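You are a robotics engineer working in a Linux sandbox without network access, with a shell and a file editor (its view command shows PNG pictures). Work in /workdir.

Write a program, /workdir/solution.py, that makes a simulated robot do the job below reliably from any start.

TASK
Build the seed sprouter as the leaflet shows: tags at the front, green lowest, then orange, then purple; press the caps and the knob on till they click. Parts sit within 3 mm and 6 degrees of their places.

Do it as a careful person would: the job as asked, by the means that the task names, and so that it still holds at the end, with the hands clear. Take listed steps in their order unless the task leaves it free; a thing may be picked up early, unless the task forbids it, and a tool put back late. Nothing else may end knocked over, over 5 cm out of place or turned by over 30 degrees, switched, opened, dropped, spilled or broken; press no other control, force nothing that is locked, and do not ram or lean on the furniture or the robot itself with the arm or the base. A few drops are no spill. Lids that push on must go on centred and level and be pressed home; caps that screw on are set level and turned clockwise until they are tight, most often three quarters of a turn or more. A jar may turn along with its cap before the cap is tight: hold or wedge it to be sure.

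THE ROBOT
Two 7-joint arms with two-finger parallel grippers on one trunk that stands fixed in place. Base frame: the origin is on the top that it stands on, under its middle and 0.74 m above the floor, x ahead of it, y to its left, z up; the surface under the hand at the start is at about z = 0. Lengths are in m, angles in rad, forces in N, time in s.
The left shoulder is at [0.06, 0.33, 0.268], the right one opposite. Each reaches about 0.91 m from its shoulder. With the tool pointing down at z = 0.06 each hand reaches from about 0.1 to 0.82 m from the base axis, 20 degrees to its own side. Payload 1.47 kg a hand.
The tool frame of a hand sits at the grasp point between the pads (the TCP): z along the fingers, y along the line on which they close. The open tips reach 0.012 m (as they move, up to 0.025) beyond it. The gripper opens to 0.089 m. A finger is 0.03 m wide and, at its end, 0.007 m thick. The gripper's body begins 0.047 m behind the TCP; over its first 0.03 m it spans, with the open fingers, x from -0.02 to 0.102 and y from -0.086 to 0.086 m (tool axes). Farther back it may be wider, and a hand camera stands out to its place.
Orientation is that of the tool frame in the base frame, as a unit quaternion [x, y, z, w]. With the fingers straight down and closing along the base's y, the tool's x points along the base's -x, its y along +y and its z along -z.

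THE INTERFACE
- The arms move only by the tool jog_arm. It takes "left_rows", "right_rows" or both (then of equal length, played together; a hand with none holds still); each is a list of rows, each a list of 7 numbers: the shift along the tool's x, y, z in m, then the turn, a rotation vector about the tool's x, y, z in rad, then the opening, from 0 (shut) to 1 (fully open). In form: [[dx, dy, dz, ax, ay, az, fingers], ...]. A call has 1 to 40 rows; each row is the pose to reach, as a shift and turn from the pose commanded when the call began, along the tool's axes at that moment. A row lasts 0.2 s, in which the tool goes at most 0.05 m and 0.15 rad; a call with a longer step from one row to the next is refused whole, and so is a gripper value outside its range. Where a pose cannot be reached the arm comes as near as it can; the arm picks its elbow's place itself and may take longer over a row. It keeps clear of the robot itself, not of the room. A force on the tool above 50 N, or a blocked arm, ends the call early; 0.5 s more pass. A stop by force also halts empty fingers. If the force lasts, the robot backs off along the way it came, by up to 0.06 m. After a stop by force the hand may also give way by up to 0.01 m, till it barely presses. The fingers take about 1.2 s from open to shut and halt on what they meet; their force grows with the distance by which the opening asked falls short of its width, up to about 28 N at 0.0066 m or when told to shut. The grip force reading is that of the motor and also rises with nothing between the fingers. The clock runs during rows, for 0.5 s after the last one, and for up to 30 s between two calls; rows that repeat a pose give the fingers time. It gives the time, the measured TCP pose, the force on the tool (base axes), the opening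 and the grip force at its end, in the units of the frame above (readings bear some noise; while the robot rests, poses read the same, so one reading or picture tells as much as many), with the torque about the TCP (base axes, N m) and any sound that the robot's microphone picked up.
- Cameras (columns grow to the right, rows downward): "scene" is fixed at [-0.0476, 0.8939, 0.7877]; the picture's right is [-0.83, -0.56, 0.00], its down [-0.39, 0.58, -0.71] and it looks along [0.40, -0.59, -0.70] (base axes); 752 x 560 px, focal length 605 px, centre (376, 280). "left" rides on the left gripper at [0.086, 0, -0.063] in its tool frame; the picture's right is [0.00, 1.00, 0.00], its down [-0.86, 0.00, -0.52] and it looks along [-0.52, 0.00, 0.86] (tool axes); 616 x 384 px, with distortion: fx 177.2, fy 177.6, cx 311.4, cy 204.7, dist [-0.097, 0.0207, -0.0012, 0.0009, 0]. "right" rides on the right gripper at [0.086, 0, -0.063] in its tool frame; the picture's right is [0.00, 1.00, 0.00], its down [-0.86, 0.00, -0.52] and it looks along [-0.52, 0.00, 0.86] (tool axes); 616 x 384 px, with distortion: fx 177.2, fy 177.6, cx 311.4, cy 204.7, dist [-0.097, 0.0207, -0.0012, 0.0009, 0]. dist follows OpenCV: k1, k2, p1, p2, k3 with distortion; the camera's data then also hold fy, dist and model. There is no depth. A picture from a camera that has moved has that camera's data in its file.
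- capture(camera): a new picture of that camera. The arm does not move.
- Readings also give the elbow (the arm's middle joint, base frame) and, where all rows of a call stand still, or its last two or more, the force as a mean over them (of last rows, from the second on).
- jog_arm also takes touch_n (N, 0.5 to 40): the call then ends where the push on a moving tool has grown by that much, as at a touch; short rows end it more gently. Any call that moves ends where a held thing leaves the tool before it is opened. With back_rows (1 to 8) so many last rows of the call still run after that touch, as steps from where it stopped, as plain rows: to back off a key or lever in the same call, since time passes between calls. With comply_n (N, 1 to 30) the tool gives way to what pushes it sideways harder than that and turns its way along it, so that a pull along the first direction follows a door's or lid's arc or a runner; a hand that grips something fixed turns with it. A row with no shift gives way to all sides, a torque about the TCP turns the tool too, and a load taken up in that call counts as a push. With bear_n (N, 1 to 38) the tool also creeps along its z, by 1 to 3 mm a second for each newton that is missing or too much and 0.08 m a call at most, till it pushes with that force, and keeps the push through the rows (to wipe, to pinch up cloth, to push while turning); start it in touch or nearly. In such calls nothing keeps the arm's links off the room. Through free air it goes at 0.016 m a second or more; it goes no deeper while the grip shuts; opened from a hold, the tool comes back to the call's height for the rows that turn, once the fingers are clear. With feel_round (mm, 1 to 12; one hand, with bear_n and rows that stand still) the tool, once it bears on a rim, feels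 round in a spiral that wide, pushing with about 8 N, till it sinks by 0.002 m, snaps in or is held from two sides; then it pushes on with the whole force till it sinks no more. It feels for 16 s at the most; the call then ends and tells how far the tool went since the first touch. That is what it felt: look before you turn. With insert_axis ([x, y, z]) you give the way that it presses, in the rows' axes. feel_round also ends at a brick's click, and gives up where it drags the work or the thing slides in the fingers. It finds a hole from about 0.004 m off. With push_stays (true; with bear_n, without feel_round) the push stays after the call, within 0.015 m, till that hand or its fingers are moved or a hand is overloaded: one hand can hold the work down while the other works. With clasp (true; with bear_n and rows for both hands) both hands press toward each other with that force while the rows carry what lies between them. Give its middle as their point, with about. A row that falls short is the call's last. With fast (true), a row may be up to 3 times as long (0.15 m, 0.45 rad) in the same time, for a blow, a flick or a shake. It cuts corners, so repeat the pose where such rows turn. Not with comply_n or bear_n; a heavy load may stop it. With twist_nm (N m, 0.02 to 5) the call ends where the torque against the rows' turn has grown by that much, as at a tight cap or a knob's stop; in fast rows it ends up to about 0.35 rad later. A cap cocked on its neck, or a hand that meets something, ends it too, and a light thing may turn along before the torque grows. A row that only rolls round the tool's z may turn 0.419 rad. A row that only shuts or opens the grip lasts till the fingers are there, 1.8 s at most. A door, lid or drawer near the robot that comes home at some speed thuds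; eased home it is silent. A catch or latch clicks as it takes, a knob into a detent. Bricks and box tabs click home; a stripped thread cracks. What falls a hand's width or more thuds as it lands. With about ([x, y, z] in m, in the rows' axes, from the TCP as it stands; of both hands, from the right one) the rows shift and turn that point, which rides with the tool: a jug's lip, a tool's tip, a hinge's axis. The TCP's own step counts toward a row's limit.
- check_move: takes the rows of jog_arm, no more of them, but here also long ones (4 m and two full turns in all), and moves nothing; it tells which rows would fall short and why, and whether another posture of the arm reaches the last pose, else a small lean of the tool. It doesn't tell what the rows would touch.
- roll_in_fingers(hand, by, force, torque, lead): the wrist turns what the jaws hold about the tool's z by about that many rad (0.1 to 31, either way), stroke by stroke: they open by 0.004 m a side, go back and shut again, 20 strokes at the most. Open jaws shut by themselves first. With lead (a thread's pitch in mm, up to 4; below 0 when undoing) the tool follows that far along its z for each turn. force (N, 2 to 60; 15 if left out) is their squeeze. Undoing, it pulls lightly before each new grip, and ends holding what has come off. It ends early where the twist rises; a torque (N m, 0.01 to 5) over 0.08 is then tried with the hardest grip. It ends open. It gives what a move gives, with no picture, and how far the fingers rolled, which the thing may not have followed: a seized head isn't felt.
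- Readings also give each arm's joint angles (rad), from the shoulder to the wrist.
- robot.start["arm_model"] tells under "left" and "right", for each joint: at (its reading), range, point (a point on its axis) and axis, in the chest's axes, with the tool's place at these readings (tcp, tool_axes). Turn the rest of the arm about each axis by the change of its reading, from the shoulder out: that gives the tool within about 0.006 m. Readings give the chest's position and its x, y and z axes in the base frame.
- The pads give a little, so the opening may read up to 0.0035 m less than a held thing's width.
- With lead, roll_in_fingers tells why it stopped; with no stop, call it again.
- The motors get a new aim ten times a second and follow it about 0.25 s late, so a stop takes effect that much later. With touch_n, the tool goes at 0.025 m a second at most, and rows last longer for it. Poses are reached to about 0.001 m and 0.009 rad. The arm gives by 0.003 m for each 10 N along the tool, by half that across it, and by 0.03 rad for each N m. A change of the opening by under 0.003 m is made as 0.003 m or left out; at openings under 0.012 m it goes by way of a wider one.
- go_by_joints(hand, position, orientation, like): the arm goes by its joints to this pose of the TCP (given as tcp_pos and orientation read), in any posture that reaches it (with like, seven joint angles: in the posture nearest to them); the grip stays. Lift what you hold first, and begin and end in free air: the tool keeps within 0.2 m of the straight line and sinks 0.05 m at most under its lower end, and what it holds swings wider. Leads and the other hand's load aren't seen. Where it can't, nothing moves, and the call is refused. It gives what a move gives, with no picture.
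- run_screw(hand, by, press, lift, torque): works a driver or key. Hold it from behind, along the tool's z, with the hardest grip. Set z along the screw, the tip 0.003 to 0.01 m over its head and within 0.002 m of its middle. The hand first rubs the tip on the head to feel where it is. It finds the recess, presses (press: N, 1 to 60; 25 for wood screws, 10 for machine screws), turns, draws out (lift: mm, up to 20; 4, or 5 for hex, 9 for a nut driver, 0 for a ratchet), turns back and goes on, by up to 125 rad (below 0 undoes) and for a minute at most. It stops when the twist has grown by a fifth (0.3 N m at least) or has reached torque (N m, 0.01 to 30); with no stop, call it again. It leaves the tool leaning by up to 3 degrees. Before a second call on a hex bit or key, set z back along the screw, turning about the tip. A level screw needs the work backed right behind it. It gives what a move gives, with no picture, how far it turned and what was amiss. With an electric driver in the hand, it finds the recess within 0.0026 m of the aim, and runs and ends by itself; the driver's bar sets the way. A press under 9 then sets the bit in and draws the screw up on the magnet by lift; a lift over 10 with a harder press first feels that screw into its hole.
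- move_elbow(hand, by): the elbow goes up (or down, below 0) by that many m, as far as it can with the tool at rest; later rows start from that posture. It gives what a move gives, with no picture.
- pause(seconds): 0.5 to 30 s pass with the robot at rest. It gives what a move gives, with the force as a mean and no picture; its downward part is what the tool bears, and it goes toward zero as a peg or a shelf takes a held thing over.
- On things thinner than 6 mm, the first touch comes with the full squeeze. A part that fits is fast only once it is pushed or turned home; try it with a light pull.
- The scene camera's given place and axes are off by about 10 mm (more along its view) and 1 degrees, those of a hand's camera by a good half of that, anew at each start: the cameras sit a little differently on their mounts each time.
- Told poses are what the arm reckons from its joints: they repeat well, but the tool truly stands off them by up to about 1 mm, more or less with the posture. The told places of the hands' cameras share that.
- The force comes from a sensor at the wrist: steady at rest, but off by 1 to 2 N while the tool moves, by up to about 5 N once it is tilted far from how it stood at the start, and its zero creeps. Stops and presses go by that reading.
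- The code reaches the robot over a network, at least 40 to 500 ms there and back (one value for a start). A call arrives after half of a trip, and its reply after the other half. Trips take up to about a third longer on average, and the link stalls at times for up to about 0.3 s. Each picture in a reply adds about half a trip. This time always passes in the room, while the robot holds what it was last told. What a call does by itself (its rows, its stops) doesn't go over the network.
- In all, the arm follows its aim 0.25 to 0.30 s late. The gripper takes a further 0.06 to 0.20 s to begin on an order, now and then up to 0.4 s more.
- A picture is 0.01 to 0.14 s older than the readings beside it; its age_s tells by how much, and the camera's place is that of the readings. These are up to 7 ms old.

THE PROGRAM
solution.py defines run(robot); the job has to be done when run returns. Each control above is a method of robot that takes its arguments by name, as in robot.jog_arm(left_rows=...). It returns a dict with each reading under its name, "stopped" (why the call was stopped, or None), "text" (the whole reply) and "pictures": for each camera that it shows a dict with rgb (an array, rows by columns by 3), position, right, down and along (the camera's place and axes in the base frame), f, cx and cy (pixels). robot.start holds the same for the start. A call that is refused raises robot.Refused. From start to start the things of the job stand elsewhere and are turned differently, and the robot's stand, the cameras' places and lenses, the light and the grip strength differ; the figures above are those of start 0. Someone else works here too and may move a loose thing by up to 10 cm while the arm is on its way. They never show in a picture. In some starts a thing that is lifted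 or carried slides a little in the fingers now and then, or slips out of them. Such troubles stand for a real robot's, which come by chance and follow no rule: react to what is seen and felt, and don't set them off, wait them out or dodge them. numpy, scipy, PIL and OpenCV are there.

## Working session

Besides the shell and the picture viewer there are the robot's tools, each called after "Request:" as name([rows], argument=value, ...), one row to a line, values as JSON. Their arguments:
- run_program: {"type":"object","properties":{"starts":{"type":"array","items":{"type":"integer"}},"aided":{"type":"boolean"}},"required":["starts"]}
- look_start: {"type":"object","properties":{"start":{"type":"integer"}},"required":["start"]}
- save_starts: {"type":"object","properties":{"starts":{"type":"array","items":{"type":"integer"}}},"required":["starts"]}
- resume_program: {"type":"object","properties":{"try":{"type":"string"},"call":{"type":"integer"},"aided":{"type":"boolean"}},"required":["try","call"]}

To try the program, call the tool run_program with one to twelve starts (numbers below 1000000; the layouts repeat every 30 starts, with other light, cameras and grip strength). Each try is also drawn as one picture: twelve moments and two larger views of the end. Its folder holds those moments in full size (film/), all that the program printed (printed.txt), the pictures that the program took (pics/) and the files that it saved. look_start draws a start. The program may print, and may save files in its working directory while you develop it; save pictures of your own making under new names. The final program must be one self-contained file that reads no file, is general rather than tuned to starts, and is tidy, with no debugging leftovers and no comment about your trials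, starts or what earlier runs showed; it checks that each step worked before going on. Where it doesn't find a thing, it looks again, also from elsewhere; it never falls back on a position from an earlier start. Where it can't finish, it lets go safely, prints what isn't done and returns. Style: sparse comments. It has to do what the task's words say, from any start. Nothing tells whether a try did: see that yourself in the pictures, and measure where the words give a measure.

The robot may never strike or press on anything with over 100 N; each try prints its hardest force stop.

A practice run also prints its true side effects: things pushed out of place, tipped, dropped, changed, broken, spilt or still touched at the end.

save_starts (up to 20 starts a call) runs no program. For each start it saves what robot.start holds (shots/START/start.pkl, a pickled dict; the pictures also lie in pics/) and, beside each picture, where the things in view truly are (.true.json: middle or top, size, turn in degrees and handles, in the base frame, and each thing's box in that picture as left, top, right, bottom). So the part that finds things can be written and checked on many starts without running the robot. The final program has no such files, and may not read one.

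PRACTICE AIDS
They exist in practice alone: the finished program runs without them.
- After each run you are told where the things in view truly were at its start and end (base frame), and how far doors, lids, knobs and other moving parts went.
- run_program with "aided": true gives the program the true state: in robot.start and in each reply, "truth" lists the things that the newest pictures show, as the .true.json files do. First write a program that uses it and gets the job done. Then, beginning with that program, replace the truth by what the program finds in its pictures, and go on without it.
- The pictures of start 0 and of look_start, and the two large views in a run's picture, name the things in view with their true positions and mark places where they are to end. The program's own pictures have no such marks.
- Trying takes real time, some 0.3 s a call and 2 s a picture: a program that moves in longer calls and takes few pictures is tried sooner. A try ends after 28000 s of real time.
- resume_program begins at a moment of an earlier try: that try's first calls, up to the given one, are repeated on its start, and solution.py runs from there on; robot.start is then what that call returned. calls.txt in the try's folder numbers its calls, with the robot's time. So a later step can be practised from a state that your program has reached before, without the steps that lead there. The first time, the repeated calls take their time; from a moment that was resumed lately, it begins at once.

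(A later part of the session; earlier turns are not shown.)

```bash
cd /workdir && ls && cat src/50_finding.py
```

```text
__pycache__
build.sh
cal0.py
cast.npy
dev_chk.py
dev_chk2.py
dev_fresh.py
dev_log.py
dev_resume.py
dev_survey.py
e1.py
e10.py
e2.py
e3.py
e4.py
e5.py
e6.py
e7.py
e8.py
e9.py
ed.py
ends.py
ex_133.py
ex_51.py
ex_51b.py
ex_base.py
ex_drop.py
ex_go.py
fake.py
k1.txt
k2.txt
kin.py
kin2.py
lay.py
layouts.pkl
lg.sh
lg2.sh
meas.py
meas2.py
meas3.py
mklay.py
neigh.pkl
pics
pv.py
pw.py
resume.txt
rg.sh
runs
s.sh
shots
sm.py
solution.py
solution_033.py
solution_034.py
solution_039.py
solution_052.py
solution_056.py
src
src_017
src_023
src_025
src_032
src_033
src_034
src_037
src_039
src_043
src_048
src_052
src_056
start0
t.py
t133.py
t133b.py
t133c.py
t140.py
t141.py
t156.py
t165.py
t170.py
t172.py
t175.py
t177.py
t177b.py
t179.py
t19.py
t204.py
t204b.py
t29.py
t9.py
tables.pkl
tacc.py
tagain.py
tagain2.py
taps.py
tb48.py
tcast.py
tchk.py
tchk2.py
tex2.py
tex3.py
texam.py
tface.py
thand.py
thold.py
thold3.py
tlab.py
tleaf.py
tmouth.py
tmoved.py
tneigh.py
tneigh2.py
toff.py
toff2.py
tout.py
tq.py
tstock.py
tstock2.py
ttab.py
ttop.py
util.py
v


CAMERA = np.array([0.086, 0, -0.063])
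# The room is unknown beyond the table, so a hand looks from no farther out than this.
OVERHANG = 0.08
TABLE = (0.52, 0.0), (0.6, 0.95)
OVERVIEWS = [(0.4, 0.48, -65), (0.55, 0.3, 0), (0.24, 0.06, 30), (0.58, 0.06, -160)]
SCAN = [(x, y * way) for x, way in ((0.2, 1), (0.47, -1), (0.75, 1))
        for y in (-0.6, -0.2, 0.2, 0.6)]
KIT = [LEAFLET, BASIN, LID] + [SIEVE] * 3 + [TRAY] * 3 + [RACK, KNOB] + [CAP] * 3
NUDGES = {LEAFLET: [shift(way * x * MM) for x in (20, 40, 60, 80) for way in (1, -1)],
          **dict.fromkeys((TRAY, CAP), [turn(EZ * way * 30 * DEG) for way in (1, -1)])}


def lying(kind):
    return shift(0, -kind.height / 2, kind.halves[0, 1]) @ turn(-EX * PI / 2)


def reversed_pose(kind, pose):
    return pose @ shift(z=kind.height) @ turn(EY * PI)


def alike(kind, pose):
    folds = min(kind.folds, 12)
    return [pose @ turn(EZ * 2 * PI * k / folds) for k in range(folds)]


def y_down(kind, pose):
    return min(alike(kind, pose), key=lambda T: round(T[2, 1], 2))


def unpacked(kind):
    """A thing as it comes, with all that stands in it."""
    group = [Thing(kind, lying(kind) if kind is CAP else np.eye(4))]
    if kind is RACK:
        group += [Thing(DIVIDER, shift(0, y * MM, 6 * MM)) for y in SLOTS]
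        group += [Thing(tag, shift(-0.087, y * MM, 6 * MM)) for tag, y in zip(TAGS, SLOTS)]
    for thing in group:
        thing.base = group[0]
    return group


def apart(thing, boxes):
    """Whether the cores of a thing's solids lie outside the boxes."""
    return boxes.distance(apply(thing.pose, thing.kind.middles)).min() > 0


def all_turns(T):
    """Downward tool orientations all round, those like T first."""
    return [tool_down(0, 0, 0, yaw_of(T) + k * PI / 4) for k in (0, 1, -1, 2, -2, 3, -3, 4)]


def table_outline(chart, parts):
    """The hull of the wood that surrounds the parts."""
    wood = cv2.erode(np.uint8(chart.layer("wood", 0.0) > 0.8), np.ones((3, 3))) > 0
    used = Boxes(parts).distance(chart.grid.reshape(-1, 3)).reshape(wood.shape) < 0.05
    labels = cv2.connectedComponents(np.uint8(wood | used))[1]
    top = wood & (labels == np.bincount(labels[wood]).argmax())
    return cv2.convexHull(np.float32(chart.grid[top][:, :2]))


class Finder(Room):
    """Keeps the room's things where the hand cameras see them."""

    def shoot(self, arm, reply=None):
        picture = (reply or self.robot.capture(camera=arm.side))["pictures"][arm.side]
        other = self.other(arm)
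        return Shot(picture, arm, np.vstack([arm.forward(arm.q)[1], arm.column,
                                             other.balls(other.q), other.column]))

    @property
    def basin(self):
        return next(t for t in self.things if t.kind is BASIN)

    def group(self, thing):
        return [t for t in self.things if t.base is thing.base]

    def rest(self, group):
        return [t for t in self.things if t not in group] + [POLE]

    def on_table(self, point):
        """How far a point lies inside the table's edge."""
        return cv2.pointPolygonTest(self.table, (float(point[0]), float(point[1])), True)

    def off_columns(self, point):
        return all(norm((point - arm.shoulder)[:2]) > COLUMN + 5 * MM for arm in self.arms)

    def vacant(self, point, scene):
        return self.off_columns(point) and Boxes(scene).distance([point * [1, 1, 0]])[0] > 3 * MM

    def face(self, thing, shots, scene):
        """Turn a square part's front to where it is seen; returns whether that was plain."""
        colour, on, beside, facing = thing.kind.front
        poses, seen = [thing.pose @ turn(EZ * k * PI / 2) for k in range(4)], []
        for T in poses:
            boxes = Boxes(scene + [Thing(thing.kind, T)] * (thing.kind is not SIEVE))
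            there, around = (coverage(shots, boxes, colour, apply(T, points), T[:3, :3] @ facing)
                             for points in (on, beside))
            seen.append(there * (1 - around))
        thing.pose = poses[np.argmax(seen)]
        return max(seen) - sorted(seen)[-2] > 0.4

    def rate(self, group, shots, scene, radii=(6, 3, 2), freedom=ON_TABLE):
        """Fit a group to the shots; 0 unless its edges and colours are there."""
        support = adjust([group], shots, scene, radii, freedom)[0]
        paint = [coverage(shots, Boxes(scene), *entry) for entry in paint_of(group)]
        if group[0].kind in PLATES or group[0].kind is not group[-1].kind is BASIN:
            paint = paint[:1] * 2
        outlined = support > (0.3 if group[0].kind is CAP and min(paint) > 0.55 else 0.55)
        coloured = sorted(paint)[-2] > (0.25 if support > 0.85 else 0.42)
        return support * np.mean(paint) if outlined and coloured else 0

    def search(self, group, chart, moves, scene):
        """Put a group on the best of these places, if it is seen at any."""
        trials, middle = [], shift(*group[0].middle)
        for T in moves:
            if not self.vacant(apply(T, group[0].middle), scene):
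                continue
            for nudge in [np.eye(4), *NUDGES.get(group[0].kind, [])]:
                move = T @ middle @ nudge @ inv(middle)
                trial = [Thing(t.kind, move @ t.pose) for t in group]
                if trial[0].kind.front:
                    adjust([trial], chart.shots, scene, (8, 4))
                if trial[-1].kind in (TRAY, SIEVE):
                    self.face(trial[0], chart.shots, scene)
                quality = self.rate(trial, chart.shots, scene)
                if quality and self.vacant(trial[0].middle, scene):
                    trials.append((quality, trial))
                    break
        quality, trial = max(trials, key=lambda entry: entry[0], default=(0, []))
        for thing, found in zip(group, trial if quality else []):
            thing.pose = found.pose
        return quality

    def viewpoint(self, arm, point, turns, heights, angles=(9, 20, 32, 45)):
        """The first free tool pose whose camera sees point from that high and that far aside."""
        boxes = self.obstacles()
        for height, angle, T in product(heights, angles, turns):
            sight = CAMERA + height * np.array([-np.tan(angle * DEG), 0, 1])
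            T = shift(*(point - apply(T, sight))) @ T
            found = arm.posture(T)
            if (found and found[1] < 2.5
                    and min(map(self.on_table, (T[:3, 3], apply(T, CAMERA)))) > -OVERHANG
                    and self.clearance(arm, found[0], boxes, load=arm.load) > 0.02
                    and not boxes.hide(apply(T, CAMERA), point[None] + 0.03 * EZ, 0)[0]):
                return T
        return None

    def overlook(self, x, y):
        """A picture of that part of the table from high above, if an arm gets there."""
        point = np.array([x, y, 0.02])
        for arm in sorted(self.arms, key=lambda arm: norm(arm.shoulder - point) + bool(arm.held)):
            T = self.viewpoint(arm, point, all_turns(arm.pose), [0.37], (15, 28, 40, 50))
            if T is not None:
                with suppress(Blocked):
                    self.travel(arm, T)
                    return self.shoot(arm)
        return None

    def scan(self, hints, ignored=(), supports=()):
        """Charts of the table, at the hinted places first and then all over."""
        places = sorted(SCAN, key=lambda place: norm(place - hints[0])) if hints else SCAN
        for place in [*hints, *places]:
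            shot = self.on_table(place) > -0.25 and self.overlook(*place)
            if shot:
                yield Chart([shot], Boxes(self.rest(ignored)), place, [0.33] * 2, 3 * MM, supports)

    def circle(self, arm, point, yaw, heights):
        """Close pictures of a point from those of its four sides that the arm gets to."""
        sides = [tool_down(0, 0, 0, yaw + k * PI / 2) for k in range(4)]
        outward = np.cross(point - arm.shoulder, EZ)
        views = [self.viewpoint(arm, point, [T, turn(0.5 * outward) @ T], heights, (33, 24))
                 for T in sides]
        shots = []
        for T in sorted([T for T in views if T is not None],
                        key=lambda T: -arm.posture(T)[0][6] * np.sign(arm.q[6])):
            with suppress(Blocked):
                self.travel(arm, T)
                shots.append(self.shoot(arm))
        return shots

    def all_round(self, thing, middle):
        """Close pictures of a part from the handier arm and, if those are few, from the other."""
        near, shots = 0.2 if thing.kind in LARGE else 0.16, []
        yaw = (thing.setbacks + 1) // 3 * 35 * DEG
        for arm in sorted(self.arms, key=lambda arm: arm.strain(middle)):
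            if len(shots) < 2 and not arm.held:
                arm.opening = FULL_OPENING
                shots += self.circle(arm, middle, yaw, (near, near + 0.05, near + 0.1))
        return shots

    def settle(self, kind, guess, shots, scene):
        """Fits of a part near guess, lying level or leaning on something, each with its merit."""
        middle, boxes = Thing(kind, guess).middle, Boxes(scene)
        leans = product((0.3, 0.6, 0.95), yaw_of(guess) + np.arange(8) * PI / 4)
        for tilt, way in [(None, 0), (0, 0), *leans]:
            T = turn_about(middle, (tilt or 0) * about_z(way)[:, 0]) @ guess
            sunk = apply(guess, kind.corners)[:, 2].min() - apply(T, kind.corners)[:, 2].min()
            trial = Thing(kind, raised(T, sunk), fallen=True)
            freedom = ON_TABLE if tilt is None else ANY_WAY
            adjust([[trial]], shots, scene, (14, 9, 6, 4)[kind not in LARGE:], freedom)
            if kind.front:
                self.face(trial, shots, scene)
            merit = self.rate([trial], shots, scene, (3, 2, 2), freedom)
            points = apply(trial.pose, kind.points)
            slot = 4 * MM * (kind in PLATES and upright(trial.pose))
            if tilt is None:
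                possible = apart(trial, boxes) or gap(guess, trial.pose)[0] < 3 * MM
                yield 1.12 * merit * possible, trial
            elif min(boxes.distance(points).min() + slot, points[:, 2].min()) > -4.5 * MM:
                yield merit * apart(trial, boxes), trial

    def likely_poses(self, thing, chart, count):
        """Where a chart suggests that a single part lies, the likeliest first."""
        kind, scene, found = thing.kind, self.rest([thing]), []
        attitudes = [np.eye(4)] if kind in LARGE else [np.eye(4), lying(kind)]
        shapes = [Thing(kind, T, fallen=True) for T in attitudes]
        poses = [T @ shape.pose for shape in shapes for T in chart.peaks([shape], count)]
        poses = [T for T in poses if self.off_columns(Thing(kind, T).middle)]
        twins = [t.middle for t in scene if t.kind is kind]
        poses = [T for T in poses if all(norm(Thing(kind, T).middle - m) > 0.012 for m in twins)]
        for T in thing.guesses + poses:
            trial = Thing(kind, T, fallen=True)
            looks = np.prod([coverage(chart.shots, Boxes(scene), *p) for p in paint_of([trial])])
            found.append((looks * adjust([[trial]], chart.shots, scene, (4, 2, 2))[0], T))
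        found.sort(key=lambda entry: -entry[0])
        self.note("looks", *[(round(float(v), 2), (Thing(kind, T).middle / MM).round().tolist()) for v, T in found[:3]])
        return [T for looks, T in found
                if looks > (0.06 if self.on_table(T[:2, 3]) > -0.03 else 0.4)][:3]

    def examine(self, thing, guess, supports):
        """Check from several sides whether and how a part lies at about that pose."""
        kind, scene, middle = thing.kind, self.rest([thing]), Thing(thing.kind, guess).middle
        shots = self.all_round(thing, middle)
        if not shots:
            return False
        for other in [t for t in scene if t.base is t and t.kind in (RACK, *LARGE)]:
            if Boxes([other]).distance(middle[None])[0] < kind.radius + 0.02:
                self.measure(other, shots)
        boxes = Boxes(scene)
        chart = Chart(shots, boxes, middle, [kind.radius + 0.04] * 2, 1.5 * MM, supports)
        poses = [guess, *self.likely_poses(thing, chart, 1)[:2]]
        poses += [T for T in thing.guesses if gap(T, guess)[0] < 0.04]
        if kind in LARGE:
            lifted = (raised(guess, z) for z in np.arange(0.02, 0.2, 5 * MM))
            poses += [T for T in lifted if boxes.distance(apply(T, kind.points)).min() > 0][:1]
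        merit, trial = max((fit for T in poses for fit in self.settle(kind, T, shots, scene)),
                           key=lambda fit: fit[0])
        self.note("EXAMINE", len(shots), merit)
        if merit:
            thing.pose = y_down(kind, trial.pose)
        return merit > 0

    def sightings(self, thing, supports):
        """Poses at which a single part seems to lie, from one pass over the table."""
        seen = []
        for chart in self.scan([thing.middle[:2]], [thing], supports):
            for pose in self.likely_poses(thing, chart, 8):
                middle = Thing(thing.kind, pose).middle
                if all(norm(middle - point) > 0.02 for point in seen):
                    seen.append(middle)
                    yield pose

    def find_part(self, thing):
        """Search for a single part, which may have toppled or come to lie on something."""
        supports = [t for t in self.things if thing.kind not in LARGE and t.kind is not LEAFLET]
        self.note("FELL", thing.pose[:3, 3] / MM)
        thing.fallen, thing.astray, thing.checked = True, True, False
        thing.pose = shift(*thing.middle[:2])
        for _ in range(2):
            for pose in self.sightings(thing, supports):
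                if self.examine(thing, pose, supports):
                    thing.astray = False
                    return
            thing.setbacks += 3
        raise Lost("the %s is nowhere to be seen" % thing.kind.name)

    def find_again(self, thing):
        """Search the table for a thing, together with what it stands in."""
        if thing.base.kind not in (BASIN, RACK):
            return self.find_part(thing)
        group, shown = self.group(thing), self.shown_by(thing)
        trial = [Thing(t.kind, t.pose) for t in shown]
        nearby = [shift(*way) for way in dots(range(-100, 101, 20), range(-100, 101, 20), [0])]
        for chart in self.scan([thing.middle[:2]], group):
            if self.search(trial, chart, chart.peaks(trial, 6) + nearby, self.rest(group)):
                return move_group(group, trial[0].pose @ inv(shown[0].pose))
        raise Lost("the %s is nowhere to be seen" % thing.base.kind.name)

    def enter(self, group, chart, moves):
        found = self.search(group, chart, moves, self.rest(group))
        if found:
            self.things += group
        return found

    def overview(self):
        shots = [self.shoot(arm, self.robot.start) for arm in self.arms]
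        for arm in self.arms:
            arm.move(raised(arm.aim, max(0.34 - arm.aim[2, 3], 0)))
        for arm in self.arms:
            views = [tool_down(x, y * arm.outward, 0.33, side * DEG * arm.outward)
                     for x, y, side in OVERVIEWS]
            for T in sorted(views, key=lambda T: -arm.posture(T)[0][6] * np.sign(arm.q[6])):
                self.travel(arm, T)
                shots.append(self.shoot(arm))
        return shots

    def take_stock(self, shots):
        """Enter what the overview shows; returns the groups it misses and places to try."""
        chart = Chart(shots, Boxes([POLE]), *TABLE, 5 * MM)
        plain = [Thing(kind, T) for kind in (BASIN, LID, SIEVE)
                 for T in chart.peaks(unpacked(kind), KIT.count(kind))]
        adjust([[t] for t in plain], shots, plain + [POLE], (8, 6, 4, 3, 2, 2), arms=self.arms)
        missing, hints = [], []
        for kind in dict.fromkeys(KIT):
            if kind in (LEAFLET, BASIN, RACK):
                chart = Chart(shots, self.obstacles(), *TABLE, (8 if kind is LEAFLET else 4) * MM)
            moves = chart.peaks(unpacked(kind), 2 * KIT.count(kind) + 2)
            groups = [unpacked(kind) for _ in range(KIT.count(kind))]
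            groups = [g for g in groups if not self.enter(g, chart, moves)]
            boxes = self.obstacles()
            places = [T[:2, 3] for T in moves if boxes.distance(T[None, :3, 3])[0] > 0.01]
            missing, hints = missing + groups, hints + places[:2 * len(groups)]
        return missing, hints

    def study_basin(self, shots):
        """Look at the basin from all sides, for its label and the cameras' exact mounts."""
        basin = self.basin
        close = [shot for arm in self.arms
                 for shot in self.circle(arm, basin.middle, yaw_of(basin.pose), (0.19, 0.24, 0.3))]
        plain = [[t] for t in self.things if t.kind in (BASIN, LID, SIEVE)]
        adjust(plain, shots + close, self.rest([]), (6, 3, 2, 2), arms=self.arms)
        self.face(basin, shots + close, self.rest([basin]))

    def survey(self):
        shots = self.overview()
        missing, hints = self.take_stock(shots)
        self.table = table_outline(Chart(shots, self.obstacles(), *TABLE, 0.01),
                                   [t for t in self.things if t.kind is not LEAFLET])
        for chart in self.scan(hints) if missing else ():
            missing = [g for g in missing if not self.enter(g, chart, chart.peaks(g, 6))]
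            if not missing:
                break
        if missing:
            raise Trouble("not found: " + ", ".join(g[0].kind.name for g in missing))
        self.study_basin(shots)

    def shown_by(self, thing):
        """The members by which a thing's group is recognised."""
        group = self.group(thing)
        return [t for t in group if t.kind in (BASIN, TRAY, LID)][::-1] or group

    def refine(self, thing, shot):
        """Correct a thing's group by a close picture; False if it is not seen where expected."""
        group, shown = self.group(thing), self.shown_by(thing)
        trial = [Thing(t.kind, t.pose) for t in shown]
        freedom = [AT_REST if thing.kind is BASIN else ON_TABLE]
        if thing.kind in PLATES and upright(thing.pose):
            freedom = EDGE_ON, flat(*thing.middle, yaw_of(thing.pose))
        support = adjust([trial], [shot], self.rest(group), (5, 3, 2, 2), *freedom)[0]
        self.note("refine", thing.kind.name, support, untwist(inv(shown[0].pose) @ trial[0].pose)[[0, 1, 5]] / MM)
        if (support < (0.3 if thing.kind is CAP else 0.5)
                or norm(trial[0].middle - shown[0].middle) > 5 * MM):
            return False
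        move_group(group, trial[0].pose @ inv(shown[0].pose))
        return True

    def measure(self, thing, shots):
        """Fit a thing's group to pictures; False if it is not seen near its place."""
        group, shown, fits = self.group(thing), self.shown_by(thing), []
        on_edge = thing.fallen and thing.kind in PLATES and upright(thing.pose)
        for way in (0 * EX, EX, -EX, EY, -EY):
            trial = [Thing(t.kind, shift(*way * 0.01) @ t.pose, t.fallen) for t in shown]
            fits.append((self.rate(trial, shots, self.rest(group), (7, 4, 2, 2),
                                   AT_REST if on_edge else ON_TABLE), trial[0].pose))
            if fits[-1][0] > 0.75 or len(group) > 1:
                break
        merit, pose = max(fits, key=lambda fit: fit[0])
        if merit:
            move_group(group, pose @ inv(shown[0].pose))
        return merit > 0

    def locate(self, arm, thing, turns, angles=(9, 20, 32, 45), near=None):
        """Measure a thing from close above, searching for it if it is no longer there."""
        thing = thing if thing.base.kind is RACK else self.shown_by(thing)[0]
        arm.opening = arm.opening if arm.held else FULL_OPENING
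        near = near or (0.2 if thing.kind.radius > 0.03 else 0.15)
        heights = near, near + 0.02, near + 0.05, near + 0.12
        for look, yaw in enumerate((0, 0, 0, PI, PI, PI / 2, -PI / 2)):
            T = self.viewpoint(arm, thing.middle, [turn(EZ * yaw) @ T for T in turns], heights,
                               angles[look % 2:])
            if T is None:
                T = self.viewpoint(arm, thing.middle, all_turns(turns[0])[look:], heights)
            if T is None:
                raise Blocked("no view of the " + thing.kind.name)
            self.travel(arm, T)
            shot = self.shoot(arm)
            if self.measure(thing, [shot]):
                return shot
            if look % 2:
                self.find_again(thing)
        raise Trouble("the %s cannot be made out" % thing.kind.name)

    def gone(self, thing, shot):
        """Whether a picture shows bare table, and no outline, where a thing close by should be."""
        trial = [Thing(t.kind, t.pose) for t in self.shown_by(thing)]
        points, scene = paint_of(trial)[0][1], self.rest(self.group(thing))
        seen = (steepness(shot, points[None])[0] > 0.02) & ~Boxes(scene).hide(shot.eye, points, 0)
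        bare = sample(shot.colours["wood"], shot.project(points[None]))[0]
        return (norm((thing.middle - shot.eye)[:2]) < 0.25 and seen.mean() > 0.4
                and bare[seen].mean() > 0.1 and adjust([trial], [shot], scene, (5, 3, 2))[0] < 0.4)

    def mind_neighbours(self, shot, but=None):
        """If a large thing in the picture has left its place, find it and give up the plan."""
        for thing in self.things:
            if (thing.kind in (BASIN, *LARGE) and thing.base is thing is not but
                    and thing.doubts < 3 and self.gone(thing, shot)):
                self.note("GONE", thing.kind.name, thing.middle / MM)
                arm = min(self.arms, key=lambda arm: arm.strain(thing.middle))
                thing.doubts += 1
                self.locate(arm, thing, all_turns(arm.pose))
                raise Trouble("a %s close by had to be found again" % thing.kind.name)
```

```bash
cd /workdir && cat src/70_task.py
```

```text
FIRST_FLOOR = 0.039
STOREY = 0.035
IN_HAND = np.array([4 * MM, 0.5 * MM, 4 * MM, 0.005, 0.02, 0.005])
IN_PLANE = np.array([1, 0, 1, 0, 1, 0])
LOOSE = np.array([5 * MM, 5 * MM, 5 * MM, 0.05, 0.05, 0.05])
# How far above its seat, in mm, a part may stop and still have entered it.
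ENTERED = {TRAY: 2.5, SIEVE: 2.5, CAP: 10, DIVIDER: 6, LID: 2.5, KNOB: 8, **dict.fromkeys(TAGS, 5)}


def steps():
    """Each part and its seat in the basin's frame, in the leaflet's order."""
    for level, tag in enumerate(TAGS):
        floor = FIRST_FLOOR + level * STOREY
        yield TRAY, shift(z=floor)
        yield SIEVE, shift(z=floor + 0.004)
        yield CAP, shift(0.026, 0.026, floor + 0.005)
        yield tag, shift(0, -0.0782, floor + 0.012)
        yield DIVIDER, shift(z=floor + 0.010)
    yield LID, shift(z=floor + STOREY)
    yield KNOB, shift(z=floor + STOREY + 0.011)


def off_the_pads(arm):
    return arm.width < (GRIPS[arm.held.kind].width - 2) * MM


class Builder(Planner):
    def find_mouth(self, thing, shot):
        """Turn a round part end for end if the end that faces the camera belies its pose."""
        kind = thing.kind
        z = min((0, kind.height), key=lambda z: norm(apply(thing.pose, z * EZ) - shot.eye))
        rings = [apply(thing.pose, circles([r], z / MM)) for r in (1.5, 750 * kind.halves[0, 0])]
        centre, rim = sample(shot.image, shot.project(rings))[..., 0]
        self.note("mouth", centre.mean() / np.median(rim), z == 0, norm(thing.middle - shot.eye))
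        dark = 0.57 if kind is CAP and abs(thing.pose[2, 2]) < 0.9 else 0.75
        if (centre.mean() < dark * np.median(rim)) != (z == 0):
            thing.pose = reversed_pose(kind, thing.pose)
        thing.checked = norm(thing.middle - shot.eye) < 0.2

    def find_top(self, thing, shot):
        """Turn a lying plate so that its lettering or notch is where the picture has it."""
        kind = thing.kind
        thing.pose = min((thing.pose, reversed_pose(kind, thing.pose)), key=lambda T: np.mean(
            sample(shot.image, shot.project(apply(T, kind.blank)[None])) @ kind.bodies[0][1]))

    def look_into(self, thing):
        """Look at one end of a lying round part from low down."""
        arm = min(self.arms, key=lambda arm: arm.strain(thing.middle)
                  + 0.3 * sum(a is arm for a, _ in thing.failed))
        axis = np.arctan2(thing.pose[1, 2], thing.pose[0, 2])
        turns = [tool_down(0, 0, 0, axis + end) @ turn(-EY * tilt * DEG)
                 for tilt in (25, 12, 0) for end in (0, PI)]
        thing.checked = True
        self.find_mouth(thing, self.locate(arm, thing, turns, (38, 48, 28), 0.112))

    def inspect(self, arm, thing, tool):
        level = tool_down(0, 0, 0, yaw_of(tool))
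        if thing.kind in PLATES and upright(thing.pose):
            sides = [level @ turn(EZ * a) for a in (-PI / 2, PI / 2)]
            shot = self.locate(arm, thing, sides, (25, 38), 0.17)
        else:
            shot = self.locate(arm, thing, [level, tool] if upright(thing.pose) else [level])
        if thing.kind in PLATES and thing.pose[2, 2] < 0.85:
            self.find_top(thing, shot)
        if thing.kind.front and not self.face(thing, [shot], self.rest([thing])):
            self.face(thing, [shot] + self.all_round(thing, thing.middle), self.rest([thing]))
        if thing.kind in ROUND and abs(thing.pose[2, 2]) > 0.9:
            self.find_mouth(thing, shot)
        self.mind_neighbours(shot, thing)

    def check_hold(self, arm, shot):
        """Correct the hold if the picture shows that a large part has slid in the fingers."""
        first, frame = arm.pose @ arm.first_hold, arm.pose @ shift(z=0.018)
        trials = [Thing(arm.held.kind, raised(first, -z * MM)) for z in (0, 5, 10, 15)]
        support = [adjust([[t]], [shot], [], (5, 3, 2), IN_HAND, frame)[0] for t in trials]
        best = np.argmax([s - 10 * abs(first - t.pose)[2, 3] for s, t in zip(support, trials)])
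        slide = untwist(inv(frame) @ trials[best].pose @ inv(first) @ frame)
        self.note("hold", support[best], slide[[0, 2, 4]] / MM)
        plain = support[best] > 0.6
        if plain or (support[best] > 0.3 and arm.held.kind is TRAY and slide[2] > 2.5 * MM):
            slip = twist(slide * IN_PLANE) if plain else shift(z=slide[2])
            arm.held.pose = frame @ slip @ inv(frame) @ first
            arm.hold = inv(arm.pose) @ arm.held.pose

    def close_on(self, arm, thing, width):
        arm.grip(0)
        least = GRIPS[thing.kind].width * MM if thing.kind in ROUND else width
        if not max(least - 3.5 * MM, 1.5 * MM) < arm.width < width + 1.5 * MM:
            thing.fallen = True
            raise Trouble("the fingers missed the " + thing.kind.name)

    def take(self, thing, plan):
        arm, hold, tool = plan.arm, plan.hold, thing.pose @ inv(plan.hold)
        arm.opening = self.opening(arm, tool, thing.kind, plan.width)
        self.travel(arm, backed(tool, 0.045), [tool])
        shot = self.shoot(arm)
        self.mind_neighbours(shot, thing)
        if not self.refine(thing, shot):
            raise Trouble("the %s is not where it was" % thing.kind.name)
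        ideal = thing.pose @ inv(hold)
        tool = self.eased(arm, thing, ideal) if thing.fallen and thing.kind in ROUND else ideal
        arm.move(backed(tool, 0.042))
        if arm.feel(tool, 6, 4 * MM)["stopped"] and gap(arm.pose, tool)[0] > 3 * MM:
            raise Trouble("the fingers met something above the " + thing.kind.name)
        if thing.kind in PLATES and not upright(thing.pose):
            arm.feel(backed(tool, -4 * MM), 2, 0.5 * MM)
        self.close_on(arm, thing, plan.width)
        arm.hold = arm.first_hold = twist(untwist(inv(arm.pose) @ ideal) * IN_PLANE) @ hold
        arm.held = thing.base = thing
        thing.guesses = [thing.pose]
        if self.escape(arm, tool) is not None:
            tool = self.escape(arm, tool) @ tool
        arm.move(raised(tool, 0.008), step=0.003)
        arm.move(backed(tool, 0.06), step=0.015)

    def drag(self, thing, plan):
        arm, tool = plan.arm, thing.pose @ inv(plan.hold)
        arm.grip(0)
        self.travel(arm, raised(tool, 0.03), [tool])
        arm.feel(raised(tool, -5 * MM), 2, MM)
        pressed, thing.astray = raised(arm.aim, -1.2 * MM), True
        arm.move(pressed, shift(*(plan.goal - thing.pose)[:2, 3]) @ pressed, step=3 * MM)
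        self.note("DRAGGED", arm.force, (pressed - tool)[2, 3] / MM)
        thing.pose = plan.goal
        arm.move(raised(arm.aim, 0.05), step=0.015)

    def let_go(self, arm):
        arm.held = None
        arm.grip(min(arm.width + RELEASE, FULL_OPENING))
        arm.move(backed(arm.aim, 0.02), backed(arm.aim, 0.07), step=0.015)

    def shake_out(self, arm):
        """Free a part that has slid up between the fingers, where it may catch on a pad."""
        for _ in range(3):
            arm.move(raised(arm.aim, 0.03), step=0.015)
            room = self.clearance(arm, arm.q, self.obstacles(), opening=FULL_OPENING)
            if room > 0.022:
                break
        arm.held.astray, arm.held = True, None
        arm.grip(FULL_OPENING)
        swing = np.clip(room - 4 * MM, 0, 0.018)
        arm.jog([arm.aim @ shift(way * swing) for way in (1, -1) * 4 + (0,)], fast=True)

    def set_down(self, arm, goal):
        thing, tool = arm.held, goal @ inv(arm.hold)
        self.travel(arm, raised(tool, 0.045), [tool])
        arm.move(raised(tool, 0.025))
        arm.feel(raised(tool, -8 * MM), 5 if thing.kind is DIVIDER else 2, 1.5 * MM)
        self.note("down", (arm.pose - tool)[2, 3] / MM)
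        if off_the_pads(arm):
            self.shake_out(arm)
            raise Trouble("the %s had slid off the pads" % thing.kind.name)
        thing.pose = y_down(thing.kind, goal)
        self.let_go(arm)

    def hand_over(self, arm, goal):
        """Hold a plate out by its edges, for the other hand to take by its faces."""
        thing, other, tool = arm.held, self.other(arm), goal @ inv(arm.hold)
        x, grip = -np.sign(inv(arm.hold)[0, 3]) * HANDOVER, GRIPS[thing.kind]
        other.opening = (grip.width + grip.slack) * MM
        z = thing.kind.height - grip.depth * MM
        catch = min((pinch(goal @ flat(x, 0, z, yaw), 0) for yaw in (0, PI)),
                    key=lambda T: self.effort(other, T, other.opening, self.obstacles()))
        self.travel(arm, backed(tool, 0.12))
        self.travel(other, backed(catch, 0.12))
        arm.move(tool, step=0.02)
        other.move(backed(catch, 0.03), step=0.02)
        other.feel(catch, 4, 3 * MM)
        self.close_on(other, thing, grip.width * MM)
        other.held = thing
        other.hold = other.first_hold = inv(catch) @ goal
        self.let_go(arm)
        other.move(backed(catch, 0.07), step=0.02)

    def line_up(self, arm, seat):
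        """Hover over the seat until a picture confirms the hold and the sprouter's place."""
        basin = self.basin
        rise = max(t.pose[2, 3] + t.kind.height for t in self.group(basin)) + 0.02 - seat[2, 3]
        located = False
        for _ in range(4):
            before = basin.pose @ seat @ inv(arm.hold)
            self.travel(arm, raised(before, rise), [before])
            if off_the_pads(arm):
                raise Trouble("the %s has shifted in the fingers" % arm.held.kind.name)
            shot = self.shoot(arm)
            if arm.held.kind in LARGE:
                self.check_hold(arm, shot)
            if not (self.refine(basin, shot) or located):
                located = self.locate(arm, basin, [before])
                continue
            tool = basin.pose @ seat @ inv(arm.hold)
            if np.dot(gap(before, tool), (1, 0.1)) < 5 * MM:
                arm.move(raised(tool, rise - 6 * MM))
                return tool
        raise Trouble("the %s cannot be lined up" % arm.held.kind.name)

    def lower(self, arm, tool, tries):
        """Let the part down; while it stands on a rim, try the likeliest spot not yet tried."""
        kind = arm.held.kind
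        spots = np.stack(np.meshgrid(*[np.linspace(-4, 4, 41)] * 2), -1)
        along, across = (spots @ tool[:2, :2]).transpose(2, 0, 1)
        odds = (1 + (along / 2.4) ** 2 + (across / 1.8) ** 2) ** -2.5
        T, clear = tool, (8 if kind in LARGE else 13) * MM
        for _ in range(tries):
            arm.feel(raised(T, -8 * MM), 8 if kind in ROUND else 3.5, 1.5 * MM)
            *tried, short = (arm.pose - tool)[:3, 3] / MM
            self.note("short", short, np.array(tried), (T - tool)[:2, 3] / MM)
            if short < -6:
                raise Trouble("the %s meets no seat" % kind.name)
            if short < ENTERED[kind] or arm.clicked:
                return True
            for spot in (tried, (T - tool)[:2, 3] / MM):
                odds *= 1 - 0.8 * np.exp(-(norm(spots - spot, axis=2) / 0.75) ** 4)
            T = shift(*spots.reshape(-1, 2)[cv2.blur(odds, (5, 5)).argmax()] * MM) @ tool
            arm.move(raised(arm.aim, clear), raised(T, short * MM + clear), step=0.008)
        return False

    def push_home(self, arm, thing):
        """Press on a part with the shut fingers; returns how far above its seat it then stands."""
        top = raised(thing.pose @ inv(arm.first_hold), GRIPS[thing.kind].depth * MM)
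        arm.grip(0)
        arm.move(raised(top, 0.02))
        arm.feel(raised(top, -0.012), 4, 1.5 * MM)
        self.note("TAP", (arm.pose - top)[2, 3] / MM)
        if thing.kind in ROUND:
            arm.press(42, 4 * MM)
        high = arm.pose[2, 3] - top[2, 3]
        arm.move(raised(arm.aim, 0.06), step=0.015)
        return high

    def seen_offset(self, arm, thing):
        """How far from its seat a picture shows a part, or None if it is not made out."""
        shot, seat = self.shoot(arm), inv(self.basin.pose) @ thing.pose
        self.refine(self.basin, shot)
        thing.pose = self.basin.pose @ seat
        trial = Thing(thing.kind, thing.pose)
        support = adjust([[trial]], [shot], self.rest([thing]), (5, 3, 2, 2), LOOSE)[0]
        self.note("confirm", support, untwist(inv(thing.pose) @ trial.pose) / MM)
        return gap(thing.pose, trial.pose)[0] if support > 0.6 else None

    def is_home(self, arm, thing, high):
        """Check a part that was let go that high over its seat: by ear, by eye, then by touch."""
        if thing.kind in ROUND and arm.clicked:
            return True
        offset = None if thing.kind in ROUND else self.seen_offset(arm, thing)
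        if thing.kind is TRAY:
            # A push on its rim could upset the stack.
            return offset is None or offset < 6.5 * MM
        if offset is not None and offset < 3 * MM and abs(high) < 2 * MM:
            return True
        return -5 * MM < self.push_home(arm, thing) < 2.5 * MM or arm.clicked

    def insert(self, arm, seat):
        thing, arm.clicked = arm.held, False
        for tries in (6, 14):
            tool, pose = self.line_up(arm, seat), self.basin.pose @ seat
            thing.guesses = [pose, raised(pose, 8 * MM)]
            if self.lower(arm, tool, tries):
                break
        else:
            raise Trouble("the %s does not go in" % thing.kind.name)
        if thing.kind in ROUND:
            arm.press(36, 3 * MM)
        high = (arm.pose @ arm.first_hold - pose)[2, 3]
        thing.pose, thing.astray = pose, True
        with suppress(Blocked):
            self.let_go(arm)
        if not self.is_home(arm, thing, high):
            raise Trouble("the %s did not go home" % thing.kind.name)
        if thing.kind in ROUND and not arm.clicked:
            print("The %s is pressed down, but no click was heard." % thing.kind.name)
        thing.base, thing.astray = self.basin, False
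        self.things.sort(key=lambda t: t is thing)

    def transfer(self, thing, seat, aside):
        """Carry a thing one stage on its way to its seat."""
        if thing.astray:
            self.find_part(thing)
        if thing.kind in ROUND and not (upright(thing.pose) or thing.checked or thing.failed):
            self.look_into(thing)
        plan, last = self.plan(thing, self.basin.pose @ seat, aside)
        self.note("plan", thing.kind.name, plan.arm.side, plan.cost, last, plan.goal[:3, 3])
        before, tool = thing.pose, thing.pose @ inv(plan.hold)
        thing.failed.append((plan.arm, tool))
        self.inspect(plan.arm, thing, tool)
        if thing.kind in ROUND and thing.pose[2, 2] * before[2, 2] > 0.9:
            thing.pose = thing.pose @ turn(EZ * yaw_of(inv(thing.pose) @ before))
        distance, angle = gap(before, thing.pose)
        self.note("seen", distance / MM, angle)
        if distance > 6 * MM or angle > 0.15:
            thing.failed.pop()
            return
        if not plan.width:
            return self.drag(thing, plan)
        self.take(thing, plan)
        if last:
            self.insert(plan.arm, inv(self.basin.pose) @ plan.goal)
        elif gap(plan.goal, MEETING)[0] < MM:
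            self.hand_over(plan.arm, plan.goal)
        else:
            self.set_down(plan.arm, plan.goal)
        thing.failed, thing.setbacks = [], 0

    def unload(self, arm, seat):
        """Set the held part down on a free spot."""
        thing, takes = arm.held, [Plan(0, arm, arm.hold, arm.width, None)]
        plan = self.detour(thing, takes, np.eye(4), alike(thing.kind, self.basin.pose @ seat))
        if plan.goal is None:
            plan = self.detour(thing, takes, lying(thing.kind), None)
        if plan.goal is None:
            raise Blocked("no place to set the %s down" % thing.kind.name)
        self.set_down(arm, plan.goal)

    def clear_hands(self, seat):
        """Put down what is still held, if need be right where it is, and draw back."""
        for arm in self.arms:
            if arm.held:
                with suppress(Trouble):
                    arm.move(raised(arm.aim, 0.04), step=0.01)
            elif norm(arm.force) > 8:
                with suppress(Trouble):
                    arm.move(backed(arm.aim, 0.1), step=0.015)
                    self.mind_neighbours(self.shoot(arm))
            if arm.held:
                with suppress(Trouble):
                    self.unload(arm, seat)
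            if arm.held:
                arm.held.astray = True
                with suppress(Trouble):
                    arm.feel(raised(arm.aim, -arm.aim[2, 3]), 2, 3 * MM)
            if arm.held or self.clearance(arm, arm.q, self.obstacles()) < 0.01:
                with suppress(Trouble):
                    self.let_go(arm)

    def attempt(self, thing, seat, aside=False):
        """Try a transfer, ending with empty hands; True once the thing is in its seat."""
        try:
            self.transfer(thing, seat, aside)
        except Lost:
            raise
        except Trouble as trouble:
            self.note("TROUBLE", trouble)
            print("Setback: %s." % trouble)
            thing.setbacks += 1
            thing.astray |= (thing.fallen or thing.kind in ROUND) and thing.setbacks % 3 == 2
        finally:
            self.clear_hands(seat)
        return thing.base is self.basin

    def lay_out(self):
        """Stand the caps up, and get them and the knob out of the growing sprouter's way."""
        grown, seats = [Thing(SPROUTER, self.basin.pose)], dict(steps())
        for thing in [t for t in self.things if t.kind in ROUND]:
            for _ in range(8):
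                takes = self.takes(thing, thing.pose, grown, 12) if upright(thing.pose) else []
                handy = takes and takes[0].cost < 1.3
                if (handy or thing.setbacks > 2) and not thing.astray and thing.middle[2] < 0.013:
                    break
                self.attempt(thing, seats[thing.kind], aside=True)

    def fetch(self, kind, seat):
        """Seat a part of that kind, by choice an upright one that hems in a fallen part."""
        loose = [t for t in self.things if t.kind is kind and t.base is not self.basin]
        fallen = Boxes([t for t in self.things if t.fallen and t.base is t and t not in loose])
        loose.sort(key=lambda t: (not upright(t.pose),
                                  fallen.distance(apply(t.pose, kind.points)).min() > 0.03,
                                  norm(t.middle - self.basin.middle)))
        if not any(self.attempt(thing, seat) for thing in (3 * loose)[:3] for _ in range(10)):
            raise Trouble("the %s could not be brought to its seat" % kind.name)

    def park(self):
        for arm in sorted(self.arms, key=lambda arm: -arm.pose[1, 3] * arm.outward):
            with suppress(Trouble):
                self.travel(arm, tool_down(0.38, 0.45 * arm.outward, 0.34, 0))

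    def build(self):
        todo = list(steps())
        try:
            self.survey()
            self.lay_out()
            while todo:
                self.fetch(*todo[0])
                del todo[0]
            print("The sprouter is built.")
        except Exception as trouble:
            self.note("STOPPED", trouble if isinstance(trouble, Trouble) else __import__("traceback").format_exc())
            print("Stopped: %s. Not done: %s." % (trouble, ", ".join(k.name for k, _ in todo)))
        self.park()


def run(robot):
    Builder(robot).build()
```

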